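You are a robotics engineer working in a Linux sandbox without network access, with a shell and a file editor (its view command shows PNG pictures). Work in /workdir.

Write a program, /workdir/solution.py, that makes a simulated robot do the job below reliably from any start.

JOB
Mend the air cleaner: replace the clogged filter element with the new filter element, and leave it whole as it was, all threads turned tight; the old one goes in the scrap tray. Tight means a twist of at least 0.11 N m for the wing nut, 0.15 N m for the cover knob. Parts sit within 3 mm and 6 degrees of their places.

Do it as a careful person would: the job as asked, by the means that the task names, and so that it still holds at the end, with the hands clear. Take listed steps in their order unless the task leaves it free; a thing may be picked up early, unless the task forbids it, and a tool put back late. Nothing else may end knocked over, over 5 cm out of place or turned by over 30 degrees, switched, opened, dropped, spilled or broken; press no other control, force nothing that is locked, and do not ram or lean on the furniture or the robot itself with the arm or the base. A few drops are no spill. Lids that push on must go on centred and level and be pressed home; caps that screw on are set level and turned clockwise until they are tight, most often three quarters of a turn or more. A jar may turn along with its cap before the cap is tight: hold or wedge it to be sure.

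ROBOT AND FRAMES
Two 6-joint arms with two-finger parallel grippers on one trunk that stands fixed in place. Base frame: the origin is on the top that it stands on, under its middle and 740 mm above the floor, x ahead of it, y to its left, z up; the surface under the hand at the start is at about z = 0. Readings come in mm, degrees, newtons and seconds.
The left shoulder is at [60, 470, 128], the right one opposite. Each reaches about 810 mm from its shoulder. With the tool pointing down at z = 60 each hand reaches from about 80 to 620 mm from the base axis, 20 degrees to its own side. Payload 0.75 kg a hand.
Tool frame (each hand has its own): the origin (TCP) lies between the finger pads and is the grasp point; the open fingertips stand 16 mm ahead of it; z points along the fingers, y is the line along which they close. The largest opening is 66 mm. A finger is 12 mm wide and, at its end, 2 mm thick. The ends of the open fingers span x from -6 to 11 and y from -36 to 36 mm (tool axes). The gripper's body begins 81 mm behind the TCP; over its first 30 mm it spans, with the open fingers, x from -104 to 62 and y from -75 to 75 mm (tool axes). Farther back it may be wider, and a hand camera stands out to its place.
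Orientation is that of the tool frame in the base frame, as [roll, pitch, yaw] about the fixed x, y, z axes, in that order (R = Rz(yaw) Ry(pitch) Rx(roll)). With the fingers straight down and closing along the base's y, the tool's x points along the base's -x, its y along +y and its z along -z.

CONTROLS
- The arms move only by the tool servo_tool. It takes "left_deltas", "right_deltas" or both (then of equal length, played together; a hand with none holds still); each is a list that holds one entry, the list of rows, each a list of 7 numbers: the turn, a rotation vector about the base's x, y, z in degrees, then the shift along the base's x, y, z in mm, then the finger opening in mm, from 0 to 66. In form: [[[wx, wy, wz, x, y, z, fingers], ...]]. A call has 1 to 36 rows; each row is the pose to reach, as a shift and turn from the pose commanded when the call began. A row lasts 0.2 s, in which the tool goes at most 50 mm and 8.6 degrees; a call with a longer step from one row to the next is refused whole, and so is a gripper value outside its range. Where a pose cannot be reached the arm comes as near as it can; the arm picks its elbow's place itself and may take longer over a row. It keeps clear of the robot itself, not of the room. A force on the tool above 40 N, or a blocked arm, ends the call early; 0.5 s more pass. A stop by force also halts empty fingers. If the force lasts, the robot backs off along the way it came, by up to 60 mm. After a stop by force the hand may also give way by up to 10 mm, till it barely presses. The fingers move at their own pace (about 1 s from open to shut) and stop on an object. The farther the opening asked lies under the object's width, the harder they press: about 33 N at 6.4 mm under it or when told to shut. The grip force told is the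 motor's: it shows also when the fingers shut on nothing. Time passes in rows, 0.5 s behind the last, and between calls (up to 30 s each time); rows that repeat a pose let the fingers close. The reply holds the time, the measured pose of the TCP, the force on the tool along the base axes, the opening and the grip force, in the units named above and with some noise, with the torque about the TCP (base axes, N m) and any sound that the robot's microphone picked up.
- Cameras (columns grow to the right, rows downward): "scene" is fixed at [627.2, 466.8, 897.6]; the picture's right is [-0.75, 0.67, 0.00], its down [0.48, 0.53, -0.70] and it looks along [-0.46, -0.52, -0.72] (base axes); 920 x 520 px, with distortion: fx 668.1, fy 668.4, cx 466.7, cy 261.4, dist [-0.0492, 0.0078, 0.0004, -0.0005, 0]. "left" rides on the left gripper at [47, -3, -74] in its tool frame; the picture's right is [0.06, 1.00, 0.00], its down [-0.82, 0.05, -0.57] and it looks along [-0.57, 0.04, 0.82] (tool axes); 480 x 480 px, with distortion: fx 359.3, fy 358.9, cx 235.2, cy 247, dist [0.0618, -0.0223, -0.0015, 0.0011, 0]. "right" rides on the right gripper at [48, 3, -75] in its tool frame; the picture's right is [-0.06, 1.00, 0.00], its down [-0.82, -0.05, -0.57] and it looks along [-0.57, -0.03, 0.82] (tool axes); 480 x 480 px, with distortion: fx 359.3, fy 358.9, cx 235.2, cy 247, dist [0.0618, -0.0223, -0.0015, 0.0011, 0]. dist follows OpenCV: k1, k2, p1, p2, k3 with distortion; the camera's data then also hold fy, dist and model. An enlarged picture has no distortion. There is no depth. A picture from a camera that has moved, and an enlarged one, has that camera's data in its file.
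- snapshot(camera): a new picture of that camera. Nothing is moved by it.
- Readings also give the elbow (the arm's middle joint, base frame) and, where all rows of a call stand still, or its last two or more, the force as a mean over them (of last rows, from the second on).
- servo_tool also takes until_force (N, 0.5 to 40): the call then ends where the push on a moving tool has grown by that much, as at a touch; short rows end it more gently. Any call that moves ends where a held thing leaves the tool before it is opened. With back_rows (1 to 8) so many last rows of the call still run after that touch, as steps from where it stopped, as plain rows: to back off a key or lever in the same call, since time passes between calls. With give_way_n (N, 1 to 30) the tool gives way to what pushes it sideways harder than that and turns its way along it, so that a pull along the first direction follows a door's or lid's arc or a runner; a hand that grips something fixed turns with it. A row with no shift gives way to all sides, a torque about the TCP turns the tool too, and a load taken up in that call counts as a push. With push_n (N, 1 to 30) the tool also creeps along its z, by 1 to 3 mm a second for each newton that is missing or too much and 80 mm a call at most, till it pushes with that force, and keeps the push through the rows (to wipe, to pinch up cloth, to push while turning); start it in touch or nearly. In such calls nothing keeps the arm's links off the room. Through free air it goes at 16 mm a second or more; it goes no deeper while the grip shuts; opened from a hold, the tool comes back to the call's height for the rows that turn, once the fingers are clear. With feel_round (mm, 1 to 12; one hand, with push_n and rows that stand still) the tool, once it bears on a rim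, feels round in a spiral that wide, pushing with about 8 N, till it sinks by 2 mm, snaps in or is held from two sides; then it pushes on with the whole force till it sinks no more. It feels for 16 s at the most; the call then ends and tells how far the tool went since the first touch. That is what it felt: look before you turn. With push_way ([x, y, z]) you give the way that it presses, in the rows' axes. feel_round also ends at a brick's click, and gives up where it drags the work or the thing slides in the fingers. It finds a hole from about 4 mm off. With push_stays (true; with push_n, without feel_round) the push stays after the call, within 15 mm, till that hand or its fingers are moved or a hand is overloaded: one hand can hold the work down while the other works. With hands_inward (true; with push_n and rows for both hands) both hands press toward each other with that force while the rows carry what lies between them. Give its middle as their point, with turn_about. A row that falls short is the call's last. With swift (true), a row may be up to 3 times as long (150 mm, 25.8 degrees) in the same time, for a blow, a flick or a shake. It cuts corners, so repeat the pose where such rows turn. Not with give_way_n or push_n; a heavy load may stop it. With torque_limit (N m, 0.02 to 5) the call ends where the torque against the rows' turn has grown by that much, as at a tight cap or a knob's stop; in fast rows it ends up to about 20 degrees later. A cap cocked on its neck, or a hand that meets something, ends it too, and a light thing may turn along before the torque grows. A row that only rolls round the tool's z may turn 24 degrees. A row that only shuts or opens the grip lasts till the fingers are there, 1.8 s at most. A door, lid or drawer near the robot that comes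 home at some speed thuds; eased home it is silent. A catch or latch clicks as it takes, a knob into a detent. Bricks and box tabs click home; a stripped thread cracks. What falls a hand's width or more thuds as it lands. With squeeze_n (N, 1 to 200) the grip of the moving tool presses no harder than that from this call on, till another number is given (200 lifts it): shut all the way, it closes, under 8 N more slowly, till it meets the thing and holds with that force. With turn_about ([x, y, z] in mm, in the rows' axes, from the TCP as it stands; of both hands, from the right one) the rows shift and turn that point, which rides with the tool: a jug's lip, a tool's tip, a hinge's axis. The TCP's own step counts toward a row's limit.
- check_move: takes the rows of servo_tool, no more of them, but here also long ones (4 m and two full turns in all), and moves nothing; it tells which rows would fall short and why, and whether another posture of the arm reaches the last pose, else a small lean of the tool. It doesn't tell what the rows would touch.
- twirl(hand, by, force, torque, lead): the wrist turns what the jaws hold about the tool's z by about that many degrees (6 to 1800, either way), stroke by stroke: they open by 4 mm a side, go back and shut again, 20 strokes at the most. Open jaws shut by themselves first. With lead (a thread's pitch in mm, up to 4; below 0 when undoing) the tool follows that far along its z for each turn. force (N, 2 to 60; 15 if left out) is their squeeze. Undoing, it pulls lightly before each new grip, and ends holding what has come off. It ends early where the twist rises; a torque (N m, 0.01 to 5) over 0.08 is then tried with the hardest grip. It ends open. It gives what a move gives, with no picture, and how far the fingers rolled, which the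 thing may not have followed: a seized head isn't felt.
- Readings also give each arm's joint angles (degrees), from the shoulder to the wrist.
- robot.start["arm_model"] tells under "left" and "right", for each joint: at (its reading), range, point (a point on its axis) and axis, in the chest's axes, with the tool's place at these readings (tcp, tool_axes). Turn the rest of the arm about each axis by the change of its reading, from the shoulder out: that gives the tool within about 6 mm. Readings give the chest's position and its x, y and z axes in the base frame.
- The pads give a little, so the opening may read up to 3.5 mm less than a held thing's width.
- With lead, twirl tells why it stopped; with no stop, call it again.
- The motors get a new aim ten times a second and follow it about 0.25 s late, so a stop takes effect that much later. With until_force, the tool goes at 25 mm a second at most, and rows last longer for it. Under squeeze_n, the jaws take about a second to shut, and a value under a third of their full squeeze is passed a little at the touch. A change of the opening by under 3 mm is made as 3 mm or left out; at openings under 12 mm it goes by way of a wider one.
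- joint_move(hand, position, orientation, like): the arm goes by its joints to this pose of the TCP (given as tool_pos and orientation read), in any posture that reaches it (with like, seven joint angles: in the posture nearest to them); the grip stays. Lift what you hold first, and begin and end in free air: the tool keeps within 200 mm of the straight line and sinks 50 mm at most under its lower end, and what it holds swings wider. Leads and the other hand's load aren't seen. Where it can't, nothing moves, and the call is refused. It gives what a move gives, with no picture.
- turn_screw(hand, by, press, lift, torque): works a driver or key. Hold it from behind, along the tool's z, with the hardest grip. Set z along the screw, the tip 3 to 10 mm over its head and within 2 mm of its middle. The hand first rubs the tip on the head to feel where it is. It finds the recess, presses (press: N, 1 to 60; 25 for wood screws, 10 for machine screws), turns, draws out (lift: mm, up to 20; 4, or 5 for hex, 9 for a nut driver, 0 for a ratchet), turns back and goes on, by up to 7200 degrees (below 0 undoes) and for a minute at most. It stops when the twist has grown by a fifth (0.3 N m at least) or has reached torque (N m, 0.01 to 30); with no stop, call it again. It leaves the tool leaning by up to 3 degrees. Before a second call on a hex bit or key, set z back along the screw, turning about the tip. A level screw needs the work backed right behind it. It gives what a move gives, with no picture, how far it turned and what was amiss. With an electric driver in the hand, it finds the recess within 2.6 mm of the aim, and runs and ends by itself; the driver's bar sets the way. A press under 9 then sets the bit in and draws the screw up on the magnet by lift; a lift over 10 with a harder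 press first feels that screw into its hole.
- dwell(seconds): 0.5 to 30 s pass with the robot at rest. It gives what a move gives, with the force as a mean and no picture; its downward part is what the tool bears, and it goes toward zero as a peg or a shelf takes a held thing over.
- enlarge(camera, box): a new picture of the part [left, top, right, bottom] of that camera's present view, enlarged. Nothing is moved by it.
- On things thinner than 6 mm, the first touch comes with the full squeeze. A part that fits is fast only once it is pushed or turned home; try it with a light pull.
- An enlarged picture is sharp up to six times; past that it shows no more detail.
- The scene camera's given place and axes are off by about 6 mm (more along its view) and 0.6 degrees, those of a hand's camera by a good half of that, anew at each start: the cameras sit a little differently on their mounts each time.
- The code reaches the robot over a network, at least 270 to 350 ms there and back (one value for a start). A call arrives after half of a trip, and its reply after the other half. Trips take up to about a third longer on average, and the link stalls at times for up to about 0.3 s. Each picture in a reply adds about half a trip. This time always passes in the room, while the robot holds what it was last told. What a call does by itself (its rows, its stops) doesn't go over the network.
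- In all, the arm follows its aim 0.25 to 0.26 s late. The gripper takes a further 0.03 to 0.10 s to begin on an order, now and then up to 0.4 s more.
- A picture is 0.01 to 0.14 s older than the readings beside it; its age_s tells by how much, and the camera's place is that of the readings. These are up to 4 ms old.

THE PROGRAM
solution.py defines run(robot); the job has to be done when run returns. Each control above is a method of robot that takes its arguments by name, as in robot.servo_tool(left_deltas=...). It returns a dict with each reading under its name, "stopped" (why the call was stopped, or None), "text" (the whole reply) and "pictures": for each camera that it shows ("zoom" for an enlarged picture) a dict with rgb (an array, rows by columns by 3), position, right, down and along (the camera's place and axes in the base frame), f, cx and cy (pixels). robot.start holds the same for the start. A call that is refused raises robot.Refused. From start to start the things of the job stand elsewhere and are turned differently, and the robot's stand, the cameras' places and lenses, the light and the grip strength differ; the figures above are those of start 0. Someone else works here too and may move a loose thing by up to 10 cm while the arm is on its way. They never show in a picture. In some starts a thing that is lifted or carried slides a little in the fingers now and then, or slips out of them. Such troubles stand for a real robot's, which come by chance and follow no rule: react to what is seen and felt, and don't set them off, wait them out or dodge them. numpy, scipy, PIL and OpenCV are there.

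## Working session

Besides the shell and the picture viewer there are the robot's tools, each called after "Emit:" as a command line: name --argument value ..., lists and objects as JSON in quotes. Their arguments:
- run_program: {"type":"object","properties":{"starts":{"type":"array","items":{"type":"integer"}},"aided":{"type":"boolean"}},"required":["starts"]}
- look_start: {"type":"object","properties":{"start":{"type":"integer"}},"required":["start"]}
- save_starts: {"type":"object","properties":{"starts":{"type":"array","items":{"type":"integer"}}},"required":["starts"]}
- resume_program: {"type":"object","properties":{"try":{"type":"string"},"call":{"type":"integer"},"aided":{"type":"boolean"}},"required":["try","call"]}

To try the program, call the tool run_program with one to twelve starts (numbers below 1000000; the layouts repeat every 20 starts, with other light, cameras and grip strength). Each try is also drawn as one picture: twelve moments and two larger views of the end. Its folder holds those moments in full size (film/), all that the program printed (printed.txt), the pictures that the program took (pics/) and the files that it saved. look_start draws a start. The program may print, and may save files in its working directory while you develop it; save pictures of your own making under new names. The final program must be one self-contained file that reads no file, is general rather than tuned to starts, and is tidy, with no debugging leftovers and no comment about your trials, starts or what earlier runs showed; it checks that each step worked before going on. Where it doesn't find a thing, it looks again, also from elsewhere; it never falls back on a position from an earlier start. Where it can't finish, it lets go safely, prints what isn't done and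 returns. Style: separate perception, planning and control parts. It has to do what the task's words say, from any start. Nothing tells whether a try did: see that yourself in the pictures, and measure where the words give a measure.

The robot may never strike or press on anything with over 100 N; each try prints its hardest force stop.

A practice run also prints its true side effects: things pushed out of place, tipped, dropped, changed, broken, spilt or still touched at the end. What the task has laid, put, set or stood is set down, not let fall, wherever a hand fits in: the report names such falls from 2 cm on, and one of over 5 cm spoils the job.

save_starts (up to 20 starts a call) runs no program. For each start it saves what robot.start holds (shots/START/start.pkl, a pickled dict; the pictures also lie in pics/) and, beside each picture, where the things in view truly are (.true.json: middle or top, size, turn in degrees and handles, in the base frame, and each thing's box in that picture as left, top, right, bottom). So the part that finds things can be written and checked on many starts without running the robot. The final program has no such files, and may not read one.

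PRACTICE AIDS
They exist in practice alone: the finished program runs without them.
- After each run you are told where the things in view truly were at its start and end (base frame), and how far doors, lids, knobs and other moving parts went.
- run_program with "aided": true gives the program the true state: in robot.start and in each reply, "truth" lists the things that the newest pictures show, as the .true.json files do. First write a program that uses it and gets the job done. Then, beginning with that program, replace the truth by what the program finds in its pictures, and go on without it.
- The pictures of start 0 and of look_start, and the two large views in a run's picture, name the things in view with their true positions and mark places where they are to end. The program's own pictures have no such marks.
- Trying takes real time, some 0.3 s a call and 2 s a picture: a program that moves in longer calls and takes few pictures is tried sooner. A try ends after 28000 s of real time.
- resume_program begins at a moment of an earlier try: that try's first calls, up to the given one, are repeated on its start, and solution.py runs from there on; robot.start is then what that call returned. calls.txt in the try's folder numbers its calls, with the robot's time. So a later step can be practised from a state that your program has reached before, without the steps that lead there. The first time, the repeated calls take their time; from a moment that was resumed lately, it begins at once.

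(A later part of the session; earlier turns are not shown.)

```bash
cd /workdir; ls; ls src dev old; wc -l src/*
```

```text
__pycache__
dev
dev.txt
old
pics
runs
shots
solution.py
src
start0
dev:
build.sh
dv.py
e.py
e1.py
e2.py
fl.sh
geo.py
hook.py
kin.py
lg.sh
lib0.py
m_crowd.py
m_drop.py
m_job.py
m_near.py
m_new.py
m_slip.py
m_slip2.py
m_slip3.py
m_slipc.py
m_survey.py
m_tumble.py
mont.py
plate0.py
replay.py
rv.py
s4.py
show.sh
slip.py
slip2.py
sub.py
t_band.py
t_clean.py
t_col.py
t_col2.py
t_col3.py
t_conv.py
t_creep.py
t_creep2.py
t_creep3.py
t_ease.py
t_el.py
t_end.py
t_err.py
t_err2.py
t_est.py
t_fall.py
t_fall2.py
t_fall3.py
t_false.py
t_find.py
t_fing.py
t_fing2.py
t_first.py
t_fric.py
t_gl.py
t_grip.py
t_ins.py
t_lk.py
t_map.py
t_marg.py
t_moved.py
t_nut.py
t_nut2.py
t_nut3.py
t_nut4.py
t_nut5.py
t_nut6.py
t_plot.py
t_rec.py
t_reg.py
t_res.py
t_room.py
t_room3.py
t_sag.py
t_see.py
t_shape.py
t_sheet.py
t_sl.py
t_sl2.py
t_sl3.py
t_slide.py
t_st.py
t_steps.py
t_sur.py
t_tip.py
t_tray.py
t_tumble.py
t_wind.py
t_wind2.py
tr.sh
x1.py
x10.py
x11.py
x2.py
x3.py
x4.py
x5.py
x6.py
x7.py
x8.py
x9.py

old:
final_041.py
final_057.py
final_060.py
sol027.py
src_027
src_030
src_033
src_037
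src_039
src_046
src_048
src_050
src_052
src_053
src_054
src_056
src_060
src_ctx3a
src_ctx3b

src:
a_head.py
b_shapes.py
c_vision.py
d_plan.py
e_chain.py
f_arm.py
g_job.py
z_run.py
   96 src/a_head.py
  161 src/b_shapes.py
  389 src/c_vision.py
  174 src/d_plan.py
   48 src/e_chain.py
  327 src/f_arm.py
  664 src/g_job.py
   10 src/z_run.py
 1869 total
```

```bash
cd /workdir; cat src/a_head.py src/b_shapes.py
```

```text
"""Replace the clogged filter element of an air cleaner with a two-armed robot.

Lengths are in mm and angles in degrees. Poses are 4 x 4 matrices.
"""
from collections import namedtuple
from functools import partial
from itertools import product

import cv2
import numpy as np
from scipy.optimize import least_squares
from scipy.spatial.transform import Rotation


class Trouble(Exception):
    """A step could not be done."""


# ======================================================================
# Geometry
# ======================================================================

def turn(vector):
    """Rotation matrix of a rotation vector."""
    return cv2.Rodrigues(np.radians(np.asarray(vector, float)))[0]


def turn_vector(matrix):
    return Rotation.from_matrix(matrix).as_rotvec(degrees=True)


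def axes_of(directions):
    """Rotation matrix with these three rounded directions as its columns."""
    return Rotation.from_matrix(np.array(directions, float).T).as_matrix()


def pose(position=(0, 0, 0), axes=None):
    result = np.eye(4)
    result[:3, 3] = position
    if axes is not None:
        result[:3, :3] = axes
    return result


def upright(position, yaw=0.0):
    """Pose of a thing that stands level, with its long side along the yaw."""
    return pose(position, turn([0, 0, yaw]))


def downward(position, heading):
    """Hand pose with the fingers straight down and the camera looking along the heading."""
    return pose(position, turn([0, 0, heading]) @ np.diag([-1.0, 1.0, -1.0]))


def inverse(a):
    return pose(-a[:3, 3] @ a[:3, :3], a[:3, :3].T)


def carried(a, points):
    return np.asarray(points, float) @ a[:3, :3].T + a[:3, 3]


def nudged(a, step):
    """The pose shifted by step[:3] and turned about its own origin by step[3:]."""
    step = np.asarray(step, float)
    axes = turn(step[3:]) @ a[:3, :3] if len(step) > 3 else a[:3, :3]
    return pose(a[:3, 3] + step[:3], axes)


def gap(a, b):
    """The step that takes pose a to pose b."""
    return np.r_[b[:3, 3] - a[:3, 3], turn_vector(b[:3, :3] @ a[:3, :3].T)]


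def yaw_of(a):
    return np.degrees(np.arctan2(a[1, 0], a[0, 0]))


def heading_of(hand):
    return np.degrees(np.arctan2(-hand[1, 0], -hand[0, 0]))


def tilt_of(a):
    return np.degrees(np.arccos(min(1.0, abs(a[2, 2]))))


def wrapped(angle, period=360.0):
    return (angle + period / 2) % period - period / 2


def along(heading):
    return np.array([np.cos(np.radians(heading)), np.sin(np.radians(heading)), 0.0])


def norm(vector):
    return float(np.linalg.norm(vector))


# ======================================================================
# Shapes of the things: convex pieces, listed from the bottom up, with the
# origin under the middle and x along the long side. A piece without a
# colour only hides what lies behind it.
# ======================================================================

Piece = namedtuple("Piece", "colour points")


def oval(length, width, z, centre=(0, 0)):
    """Level outline with half-round ends; a circle if length and width are equal."""
    angles = np.radians(np.r_[np.linspace(-90, 90, 17), np.linspace(90, 270, 17)])
    ends = np.repeat([1, -1], 17) * (length - width) / 2
    return np.c_[centre[0] + ends + width / 2 * np.cos(angles),
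                 centre[1] + width / 2 * np.sin(angles), np.full(34, float(z))]


def oblong(length, width, z):
    return np.array([[i * length / 2, j * width / 2, z] for i, j in ((1, 1), (-1, 1), (-1, -1), (1, -1))], float)


def block(colour, length, width, low, high, bevel=0.0, outline=oval, **where):
    """A prism whose top and bottom edges are bevelled."""
    levels = ((low, bevel), (low + bevel, 0), (high - bevel, 0), (high, bevel))
    return Piece(colour, np.vstack([outline(length - 2 * cut, width - 2 * cut, z, **where) for z, cut in levels]))


def face(colour, length, width, z):
    return Piece(colour, oval(length, width, z))


def placed(shape, where):
    return [Piece(piece.colour, carried(where, piece.points)) for piece in shape]


def plain(shape):
    return [Piece(None, piece.points) for piece in shape]


def corners_of(shape):
    return np.vstack([piece.points for piece in shape])


def middle_of(shape):
    """The point on the shape's axis at the height of what shows of it."""
    return np.array([0, 0, corners_of([piece for piece in shape if piece.colour])[:, 2].mean()])


def mirrored(piece, axis):
    return [piece, Piece(piece.colour, piece.points * (1 - 2 * np.eye(3)[axis]))]


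FINGERTIPS = 16.2  # how far they stand ahead of the grasp point


def fingers(opening):
    """Both fingers in the hand's axes."""
    corners = np.array([[x, y, FINGERTIPS] for x in (5.7, -4.2) for y in (-0.1, 1.6)]
                       + [[x, y, -54] for x in (21.1, -25.5) for y in (4.9, 28.2)])
    return mirrored(Piece("black", corners + [0, opening / 2, 0]), 1)


def finger_roots(opening):
    corners = np.array([[x, y, z] for x in (24, -30) for y in (22, 60) for z in (-44, -60)])
    return mirrored(Piece(None, corners + [0, opening / 2, 0]), 1)


def element(colour):
    return [block(None, 83, 45, 0, 41), block(colour, 83, 45, 41, 46, 0.9)]


ON_ITS_SIDE = pose([0, 23, 22.5], turn([90, 0, 0]))


def toppled_element(colour):
    shape = [block(colour, 83, 45, 0, 5, 0.9), block(colour, 80, 42, 5, 41), block(colour, 83, 45, 41, 46, 0.9)]
    return placed(shape, ON_ITS_SIDE)


def star_knob():
    levels = ((15.8, 4.4), (17.4, 7), (17.4, 18.4), (14.3, 22))
    return [block("dark grey", 18, 18, 0, 6)] + [
        Piece("dark grey", np.array([radius * along(phase + angle) + [0, 0, z]
                                     for radius, z in levels for angle in range(0, 360, 60)])) for phase in (0, 30)]


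def wing_nut():
    """Its upright faces mirror what lies around, so only those that look up have a colour."""
    crest = [(4.5, 7.8), (13, 17.3), (17.7, 17.3)]
    sides, top = (np.array([[x, y, z] for x, z in profile for y in (-1.4, 1.4)])
                  for profile in (crest + [(19, 12), (7, 1)], crest))
    return ([block(None, 15.8, 15.8, 0, 7.8)] + mirrored(Piece(None, sides), 0)
            + [face("grey", 15.8, 15.8, 7.8), face("not grey", 8.8, 8.8, 7.8)] + mirrored(Piece("grey", top), 0))


PLATE = [block("green", 190, 120, 0, 10, 0.5, oblong)] + [
    block("grey", 8.7, 8.7, 10, 16.5, 0.8, centre=(i * 83.1, j * 48.1)) for i in (1, -1) for j in (1, -1)
] + [block(None, 127, 84, 10, 30)]
STUD_TIP = 117.0
SLEEVE_TOP = 60.0
TRAY_FLOOR = 4.0


class Thing:
    """period is the turn after which it looks the same (0 if it is round); colour is what it is sought by."""

    def __init__(self, name, shape, period, colour=None):
        self.name, self.shape, self.period = name, shape, period
        self.height = corners_of(shape)[:, 2].max()
        self.colour = colour or next((piece.colour for piece in shape if piece.colour), None)


class Part(Thing):
    """A loose part of the cleaner.

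    seat: the height of its underside on the cleaner; bore: how far above that its hole meets the stud;
    hold: the height of the hand above its underside; width, opening, squeeze: how it is gripped.
    """

    def __init__(self, name, shape, period, seat, bore, hold, width, opening, squeeze=200):
        super().__init__(name, shape, period)
        self.seat, self.bore, self.hold = seat, bore, hold
        self.width, self.opening, self.squeeze = width, opening, squeeze
        self.bulky = width > 40  # the fingers line up with its sides, and it blocks the hand's view


KNOB = Part("cover knob", star_knob(), 30, seat=110, bore=0, hold=21, width=33, opening=50)
COVER = Part("cover", [block("red", 118.2, 76, 3, 49), block("red", 67.6, 52.6, 45, 84, 3.3)], 180,
             seat=26, bore=80, hold=78, width=51.5, opening=66)
NUT = Part("wing nut", wing_nut(), 180, seat=84, bore=0, hold=18.4, width=15, opening=50)
WASHER = Part("wide washer", [block("yellow", 34, 34, 0, 4, 0.5)], 0,
              seat=80, bore=0, hold=15, width=34, opening=52)
SEAL = Part("sealing washer", [block("blue", 27.5, 27.5, 0, 8, 0.9)], 0,
            seat=72, bore=0, hold=18.2, width=27, opening=44, squeeze=10)
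OLD_ELEMENT = Part("clogged filter element", element("brown"), 180,
                   seat=26, bore=42, hold=53.5, width=44.6, opening=54)
NEW_ELEMENT = Part("new filter element", element("orange"), 180,
                   seat=26, bore=42, hold=53.5, width=44.6, opening=54)
TOPPLED_OLD = Part(OLD_ELEMENT.name, toppled_element("sooty"), 180,
                   seat=26, bore=0, hold=47, width=45.6, opening=66)
TOPPLED_NEW = Part(NEW_ELEMENT.name, toppled_element("fresh"), 180,
                   seat=26, bore=0, hold=47, width=45.6, opening=66)
PARTS = (KNOB, COVER, NUT, WASHER, SEAL, OLD_ELEMENT, NEW_ELEMENT, TOPPLED_OLD, TOPPLED_NEW)
SCRAP = (OLD_ELEMENT, TOPPLED_OLD)  # the old element may go into the tray on its side if it has fallen over
TIGHT = {NUT: 0.11, KNOB: 0.15}  # N m
PITCH, THREAD_LENGTH = 1.05, 6.8

SLEEVE = Thing("foam sleeve", [block(None, 96, 58, 0, 34), face("pale", 96, 58, 34), face("not pale", 85, 47, 34)], 180)
CLEANER = Thing("air cleaner", PLATE + placed(COVER.shape, pose([0, 0, COVER.seat]))
                + placed(KNOB.shape, pose([0, 0, KNOB.seat])), 180, "red")
OPEN_CLEANER = Thing("open air cleaner", plain(PLATE) + [
    block(None, 96, 58, 26, 72), block(None, 34, 34, 72, 84), block(None, 8, 8, 84, STUD_TIP)], 180)
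TRAY = Thing("scrap tray", [block(None, 160, 120, 0, 30, 0, oblong), Piece("grey", oblong(158, 118, 30))], 180)
POST = Thing("post", [block(None, 90, 90, 0, 500)], 0)
RESERVED = Thing("room for the old element", plain(OLD_ELEMENT.shape), 180)


def stud(above):
    return [block(None, 6, 6, above, STUD_TIP)] if above < STUD_TIP else []
```

```bash
cd /workdir; cat src/c_vision.py
```

```text
# ======================================================================
# Perception: pictures, colours and outline fits
# ======================================================================

WOOD = np.array([200.0, 170.0, 122.0])


def ramp(value, zero, one):
    return np.clip((value - zero) / (one - zero), 0, 1)


def likeness(rgb, colour):
    """How much white-balanced pixels look like one of the named colours, from 0 to 1."""
    if colour.startswith("not "):
        return 1 - likeness(rgb, colour[4:])
    red, green, blue = np.moveaxis(np.maximum(rgb, 0) + 4.0, -1, 0)
    warm, cool = np.log(red / green), np.log(blue / green)
    if colour == "wood":
        return ramp(warm, -0.07, -0.01) * ramp(warm, 0.45, 0.35) * ramp(cool, -0.14, -0.22) * ramp(green, 40, 60)
    if colour == "pale":
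        return ramp(blue, 60, 130) * ramp(cool, -0.24, -0.12)
    if colour == "green":
        return ramp(warm, 0.0, -0.14) * ramp(cool, 0.15, 0.0)
    if colour == "red":
        return ramp(warm, 0.42, 0.62) * ramp(cool + 0.1 * warm, -0.34, -0.2)
    if colour == "orange":
        return ramp(warm, 0.38, 0.55) * ramp(cool, -0.12, -0.26) * ramp(red, 70, 110)
    if colour == "brown":
        return ramp(np.abs(warm - 0.31), 0.25, 0.19) * ramp(cool + 0.3 * warm, -0.21, -0.14) * ramp(red, 210, 180)
    if colour == "yellow":
        return ramp(cool + 1.3 * np.maximum(warm, 0), -0.22, -0.32) * ramp(np.abs(warm - 0.2), 0.32, 0.25)
    if colour == "blue":
        return ramp(cool, 0.2, 0.4)
    if colour == "grey":
        return ramp(cool, -0.24, -0.12) * ramp(cool, 0.35, 0.25) * ramp(np.abs(warm), 0.2, 0.1)
    if colour == "dark grey":
        dark = np.maximum(ramp(red, 90, 70), ramp(red, 160, 120) * ramp(cool, -0.26, -0.14))
        return dark * ramp(warm, 0.55, 0.35) * ramp(warm, -0.25, -0.12)
    if colour == "sooty":
        return np.maximum(likeness(rgb, "brown"), ramp(red, 90, 60))
    if colour == "fresh":
        return np.maximum(likeness(rgb, "orange"), likeness(rgb, "yellow"))
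    if colour == "black":
        return ramp(red, 125, 85) * ramp(warm, 0.6, 0.4) * ramp(warm, -0.25, -0.12)
    raise ValueError(colour)


class View:
    """A picture without lens distortion, balanced on the colour of the bench.

    camera is the pose that it was taken from and hidden marks the pixels that show nothing of use.
    """

    def __init__(self, picture, gains=None):
        self.focal = np.array([picture["f"], picture.get("fy", picture["f"])], float)
        self.centre = np.array([picture["cx"], picture["cy"]], float)
        self.camera = pose(picture["position"], axes_of([picture["right"], picture["down"], picture["along"]]))
        rgb = np.asarray(picture["rgb"], np.float32)
        self.size = np.array(rgb.shape[1::-1])
        self.hidden = np.zeros(rgb.shape[:2], bool)
        if np.any(picture.get("dist", 0)):
            lens = np.array([[self.focal[0], 0, self.centre[0]], [0, self.focal[1], self.centre[1]], [0, 0, 1]])
            x, y = cv2.initUndistortRectifyMap(lens, np.array(picture["dist"], float), None, lens,
                                               tuple(self.size), cv2.CV_32FC1)
            rgb = cv2.remap(rgb, x, y, cv2.INTER_CUBIC, borderMode=cv2.BORDER_REPLICATE)
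            self.hidden = (x < 0) | (y < 0) | (x > self.size[0] - 1) | (y > self.size[1] - 1)
        self.gains = self._balance(rgb, gains)
        self.rgb = rgb * self.gains.astype(np.float32)
        self._likeness = {}

    @staticmethod
    def _balance(rgb, earlier):
        pixels = np.maximum(rgb[::3, ::3].reshape(-1, 3), 1)
        warm, cool = np.log(pixels[:, 0] / pixels[:, 1]), np.log(pixels[:, 2] / pixels[:, 1])
        wood = (warm > 0.03) & (warm < 0.32) & (cool < -0.17) & (cool > -0.55) & (pixels[:, 1] > 80)
        if wood.mean() < 0.08:
            return np.ones(3) if earlier is None else earlier
        return WOOD / np.median(pixels[wood], axis=0)

    def likeness(self, colour):
        if colour not in self._likeness:
            self._likeness[colour] = likeness(self.rgb, colour).astype(np.float32) * ~self.hidden
        return self._likeness[colour]

    def pixels(self, points):
        """Where points show."""
        points = (np.atleast_2d(points) - self.camera[:3, 3]) @ self.camera[:3, :3]
        return np.clip(points[:, :2] / np.maximum(points[:, 2:], 1.0) * self.focal + self.centre, -2000, 2000)

    def on_plane(self, pixel, point, normal=(0, 0, 1)):
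        """What a pixel shows of the plane through a point."""
        ray = self.camera[:3, :3] @ np.r_[(pixel - self.centre) / self.focal, 1]
        return self.camera[:3, 3] + ray * ((point - self.camera[:3, 3]) @ normal) / min(ray @ normal, -1e-3)

    def scale(self, point):
        """Pixels for one mm at a point."""
        return self.focal[0] / max(1.0, (point - self.camera[:3, 3]) @ self.camera[:3, 2])

    def paint(self, pieces, margin=0, box=None):
        """Picture of the number of the piece that each pixel shows, with -1 for none."""
        low, high = (np.zeros(2, int), self.size) if box is None else box
        canvas = np.full((high - low)[::-1], -1, np.int16)
        for number, piece in enumerate(pieces):
            hull = cv2.convexHull(np.round((self.pixels(piece.points) - low) * 8).astype(np.int32))
            cv2.fillConvexPoly(canvas, hull, number, shift=3)
            if margin:
                cv2.polylines(canvas, [hull], True, number, 2 * margin, shift=3)
        return canvas

    def share(self, pieces):
        """How much of the outline around the coloured pieces is in view."""
        hull = cv2.convexHull(self.pixels(corners_of([p for p in pieces if p.colour])).astype(np.float32))[:, 0]
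        hull = np.vstack([hull, hull[:1]])
        marks = np.r_[0, np.cumsum(np.linalg.norm(np.diff(hull, axis=0), axis=1))]
        outline = np.array([np.interp(np.linspace(0, marks[-1], 100), marks, column) for column in hull.T]).T
        x, y = np.clip(np.round(outline).astype(int) + 1, 0, self.size + 1).T
        return float(np.mean(~np.pad(self.hidden, 1, constant_values=True)[y, x]))

    def wood_around(self, pieces):
        """How much of a band around the pieces shows the bench."""
        band = (self.paint(pieces, 10) >= 0) & (self.paint(pieces, 3) < 0) & ~self.hidden
        return self.likeness("wood")[band].sum() / max(1, band.sum())

    def hide(self, pieces, margin=3):
        self.hidden = self.hidden | (self.paint(pieces, margin) >= 0)
        self._likeness = {}


Edges = namedtuple("Edges", "piece start end share normal pixel")


def visible_edges(view, pieces):
    """Points along the outlines of the coloured pieces where two colours should meet."""
    canvas = view.paint(pieces)
    canvas[view.hidden] = len(pieces)
    canvas = np.pad(canvas, 1, constant_values=len(pieces))
    colours = np.array([piece.colour or "" for piece in pieces] + ["hidden", "bench"])
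    found = []
    for number in np.flatnonzero(colours[:-2] != ""):
        corners = view.pixels(pieces[number].points)
        start = cv2.convexHull(corners.astype(np.float32), returnPoints=False)[:, 0]
        end = np.roll(start, -1)
        sides = corners[end] - corners[start]
        lengths = np.maximum(np.linalg.norm(sides, axis=1), 1e-6)
        marks = np.r_[0, np.cumsum(lengths)]
        spots = np.arange(0, marks[-1] - 0.01, np.clip(marks[-1] / 120, 2, 6))
        side = np.searchsorted(marks, spots, side="right") - 1
        share = (spots - marks[side]) / lengths[side]
        normal = sides[side][:, ::-1] * [1, -1] / lengths[side][:, None]
        pixel = corners[start[side]] + sides[side] * share[:, None]
        keep = np.ones(len(spots), bool)
        for offset in (-3, -1.5, 1.5, 3.5):
            x, y = np.clip(np.round(pixel + normal * offset).astype(int) + 1, 0, view.size + 1).T
            shown = canvas[y, x]
            same = colours[shown] == pieces[number].colour
            keep &= same if offset < 0 else ~same & (shown < number)
        found.append([column[keep] for column in
                      (np.full(len(spots), number), start[side], end[side], share, normal, pixel)])
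    return Edges(*(np.concatenate(column) for column in zip(*found)))


def edge_offsets(view, pieces, edges, reach):
    """How far along its normal each edge point truly lies; NaN where no such edge shows."""
    steps = np.arange(-reach - 4, reach + 4.01, 0.5)
    lines = edges.pixel[:, None] + edges.normal[:, None] * steps[:, None]
    sideways = (edges.normal[:, ::-1] * [1, -1])[:, None]
    profile = np.mean([cv2.remap(view.rgb, (lines + k * sideways).astype(np.float32), None, cv2.INTER_LINEAR,
                                 borderMode=cv2.BORDER_REPLICATE) for k in (-1, 0, 1)], axis=0)
    inside = np.zeros(profile.shape[:2])
    for number in np.unique(edges.piece):
        rows = edges.piece == number
        inside[rows] = likeness(profile[rows], pieces[number].colour)
    total = np.cumsum(inside, axis=1)
    middle = np.arange(8, len(steps) - 8)
    contrast = (total[:, middle - 1] - total[:, middle - 7] - total[:, middle + 6] + total[:, middle]) / 6
    best = np.argmax(contrast - 0.25 * (steps[middle] / reach) ** 2, axis=1)
    rows = np.arange(len(best))
    window = profile[rows[:, None], middle[best][:, None] + np.arange(-5, 6)]
    change = window[:, 0] - window[:, -1]
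    share = np.einsum("nkc,nc->nk", window - window[:, -1:], change) / (np.sum(change ** 2, axis=1)[:, None] + 1)
    offset = steps[middle[best]] + (np.clip(share, 0, 1).sum(axis=1) - 5.5) / 2
    return np.where(contrast[rows, best] > 0.4, offset, np.nan)


def outline_offsets(view, scene, values, reach):
    """How far off the outline of scene(values) is at points along it, and how each value moves it there."""
    pieces = scene(values)
    edges = visible_edges(view, pieces)
    if len(edges.piece) < 12:
        return np.zeros(0), np.zeros((0, len(values)))
    first = np.cumsum([0] + [len(piece.points) for piece in pieces])[edges.piece]

    def outward(trial):
        corners = view.pixels(corners_of(scene(trial)))
        share = edges.share[:, None]
        pixel = corners[first + edges.start] * (1 - share) + corners[first + edges.end] * share
        return np.sum((pixel - edges.pixel) * edges.normal, axis=1)

    slopes = np.array([outward(values + 0.05 * step) / 0.05 for step in np.eye(len(values))]).T
    return edge_offsets(view, pieces, edges, reach), slopes


def fit_outlines(views, scene, spread, reaches):
    """The values for which the pieces scene(values) match the pictures, and the share of the outline that agrees.

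    spread is the expected size of each value and reaches are the search widths of the rounds in pixels.
    """
    spread, values, support = np.asarray(spread, float), np.zeros(len(spread)), 0.0
    for reach in reaches:
        offsets, slopes = map(np.concatenate, zip(*(outline_offsets(view, scene, values, reach) for view in views)))
        seen = np.isfinite(offsets)
        if seen.sum() < 10:
            return values, 0.0
        offsets, slopes = offsets[seen], slopes[seen]
        step, misses = np.zeros(len(values)), offsets
        for scale in np.geomspace(reach, 0.25 + reach / 8, 6):
            weights = 1 / (1 + (misses / scale) ** 2) ** 2
            normal = slopes.T * weights @ slopes + np.diag(spread ** -2)
            step = np.linalg.solve(normal, slopes.T * weights @ offsets - values / spread ** 2)
            misses = offsets - slopes @ step
        values, support = values + step, float(np.sum(np.abs(misses) < 1.5) / len(seen))
    return values, support


def fit_pose(views, shape, guess, spread, widest):
    """The pose near a guess at which a shape's outline fits the views, and the share of it that agrees.

    spread is the doubt in the guess, along and about its own axes.
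    """
    middle = pose(middle_of(shape))

    def moved(step):
        return guess @ middle @ pose(step[:3], turn(step[3:])) @ inverse(middle)

    step, support = fit_outlines(views, lambda step: placed(shape, moved(step)), spread, np.geomspace(widest, 2, 5))
    return moved(step), support


def window(image, low, high):
    """A part of an image, black beyond its borders."""
    shift = np.array([[1.0, 0, -low[0]], [0, 1, -low[1]]])
    return cv2.warpAffine(image, shift, tuple(int(size) for size in high - low), flags=cv2.INTER_NEAREST)


Match = namedtuple("Match", "merit contrast shift")


def best_match(view, pieces, reach):
    """The pixel shift at which the pieces' colours stand out best from their surroundings.

    The contrast is 1 at best. For the merit, what is hidden counts neither for nor against.
    """
    corners = view.pixels(corners_of(pieces))
    band = int(np.clip(np.ptp(corners, axis=0).min() / 12, 3, 14))
    low = np.maximum(corners.min(axis=0).astype(int) - band - 1, -reach - band)
    high = np.minimum(corners.max(axis=0).astype(int) + band + 2, view.size + reach + band)
    if np.any(high - low < 3):
        return Match(0.0, 0.0, np.zeros(2))
    colours = np.array([piece.colour or "" for piece in pieces] + ["bench"])
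    canvas = view.paint(pieces, box=(low, high))
    seen = window((~view.hidden).astype(np.float32), low - reach, high + reach)

    def total(image, mask):
        return cv2.matchTemplate(image, mask.astype(np.float32), cv2.TM_CCORR)

    gain, shown, area = np.zeros((2 * reach + 1,) * 2), np.zeros((2 * reach + 1,) * 2), 1
    for colour in sorted({name for name in colours[:-1] if name and not name.startswith("not ")}):
        inside = (colours == colour)[canvas]
        around = (cv2.dilate(inside.astype(np.uint8), np.ones((2 * band + 1,) * 2)) > 0) & ~inside
        around &= (colours != "")[canvas]
        like = window(view.likeness(colour), low - reach, high + reach)
        visible = total(seen, inside)
        gain += total(like, inside) - visible * total(like, around) / (total(seen, around) + 5)
        shown += visible
        area += inside.sum()
    merit = (gain - 0.4 * shown) / area
    best = np.unravel_index(np.argmax(merit), merit.shape)
    return Match(merit[best], float(gain[best] / max(shown[best], 0.3 * area)), np.array(best[::-1], float) - reach)


Sighting = namedtuple("Sighting", "pose contrast support share")
RESTING = (5, 5, 1, 0.3, 0.3, 6)
LOOSELY = (10, 10, 10, 3, 3, 6)


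def locate(view, shape, guess, radius, period=0, spread=RESTING):
    """Sighting of a shape within radius of the guess, and at any turn within the period.

    It is first shifted on its level till the colours agree. Then its outline is fitted.
    """
    step = min(period / 6, 4 if shape is NUT.shape else 12)  # the nut's wings are thin
    where, middle = guess, middle_of(shape)
    coarse = np.arange(-period / 2, period / 2, step) if period else [0]
    for yaws, within in ((coarse, radius), (step * np.array([-0.6, -0.3, 0, 0.3, 0.6]) if period else [0], radius / 4)):
        centre = carried(where, middle)
        reach = int(min(within * view.scale(centre), 150)) + 2
        trials = [where @ upright([0, 0, 0], yaw) for yaw in yaws]
        match, where = max(((best_match(view, placed(shape, trial), reach), trial) for trial in trials),
                           key=lambda pair: pair[0].merit)
        if match.contrast < 0.3:
            return Sighting(guess, match.contrast, 0.0, 0.0)
        where = nudged(where, view.on_plane(view.pixels(centre)[0] + match.shift, centre, where[:3, 2]) - centre)
    widest = np.clip(np.ptp(view.pixels(corners_of(placed(shape, where))), axis=0).max() / 16, 3, 20)
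    where, support = fit_pose([view], shape, where, spread, widest)
    pieces = placed(shape, where)
    return Sighting(where, best_match(view, pieces, 1).contrast, support, view.share(pieces))


def patches(view, thing, level):
    """Places on a level where a patch of a thing's colour and of about its size shows."""
    coloured = [piece for piece in thing.shape if piece.colour == thing.colour]
    middle = middle_of(coloured)
    mask = cv2.morphologyEx((view.likeness(thing.colour) > 0.5).astype(np.uint8), cv2.MORPH_CLOSE, np.ones((3, 3)))
    _, _, boxes, centres = cv2.connectedComponentsWithStats(mask)
    found = []
    for area, centre in zip(boxes[1:, cv2.CC_STAT_AREA], centres[1:]):
        place = view.on_plane(centre, middle + [0, 0, level]) - middle
        if area >= 20 and norm(place) < 650:
            if 0.25 < area / max(1, np.sum(view.paint(placed(coloured, pose(place))) >= 0)) < 2.5:
                found.append(place)
    return found


def sightings(view, thing, near, spread, level=0):
    """Sightings of whatever might be a thing on a level, anywhere in the view; the nearest first."""
    places = patches(view, thing, level)
    if near is not None:
        places.sort(key=lambda place: norm(place - near[:3, 3]))
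    radius, yaw = np.ptp(corners_of(thing.shape)[:, 1]) / 2, 0 if near is None else yaw_of(near)
    for place in places[:8]:
        yield locate(view, thing.shape, upright(place, yaw), radius, thing.period, spread)


def find(view, thing, near=None, spread=RESTING):
    """The pose of a thing that stands on the bench anywhere in the view, or None."""
    for where, contrast, support, share in sightings(view, thing, near, spread):
        if contrast > 0.65 and support > max(0.7, 1.5 - contrast) and share > (0.6 if thing is TRAY else 0.75):
            if thing in SCRAP or view.wood_around(placed(thing.shape, where)) > 0.25:  # else it is a picture of it
                return where
    return None


def find_fallen(views, part, near):
    """The pose of a part that may lean, lie on top of something or hang on the stud, if several views agree on it."""
    guesses = [sighting.pose for view, level in product(views, range(0, 120, 18))
               for sighting in sightings(view, part, near, LOOSELY, level) if sighting.contrast > 0.55]
    guesses += [locate(view, part.shape, nudged(near, [0, 0, 10]), 110, part.period, LOOSELY).pose for view in views]
    guesses += [near @ pose([0, 0, 85], turn(45 * along(way))) @ pose([0, 0, -part.height / 2])
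                for way in range(0, 360, 45)]
    rocking = 10 if part.bulky else 0.3  # the lean of a small part shows too poorly
    best, most = None, 0.5
    for guess in guesses:
        where = guess if part.bulky else upright(guess[:3, 3], yaw_of(guess))
        for widest in (20, 20, 8):
            where, support = fit_pose(views, part.shape, where, (10, 10, 10, rocking, rocking, 10), widest)
        if support > most and where[2, 2] > 0.5:
            if sum(view.share(placed(part.shape, where)) > 0.5 for view in views) > 1:
                best, most = where, support
    return best


def nearest_form(form, where):
    """A new element that has rolled far over counts as lying on its side. Returns the form and its pose."""
    if form is NEW_ELEMENT and abs(where[2, 1]) > 0.6:
        return TOPPLED_NEW, where @ upright([0, 0, 0], 180 * (where[2, 1] < 0)) @ inverse(ON_ITS_SIDE)
    return form, where


def shows_closed_end(view, where):
    """Tells whether the new element at that pose has its top up, and not its open end."""
    middle = (view.paint(placed([face("orange", 50, 14, NEW_ELEMENT.height)], where)) >= 0) & ~view.hidden
    return np.sum(view.likeness("orange")[middle] - 0.5) >= 0


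def lies_flat(where):
    return where[2, 3] < 8 and tilt_of(where) < 4


def convincing(sighting):
    return sighting.support > (0.55 if sighting.contrast > 0.5 else 0.75)


def fit_mount(view, told, opening):
    """The camera's true pose on the hand, from where the fingers show."""
    step, _ = fit_outlines([view], lambda step: placed(fingers(opening), view.camera @ inverse(nudged(told, step))),
                           [3, 3, 3, 0.3, 0.3, 0.3], (25, 25, 12, 6, 3, 2))
    return nudged(told, step)
```

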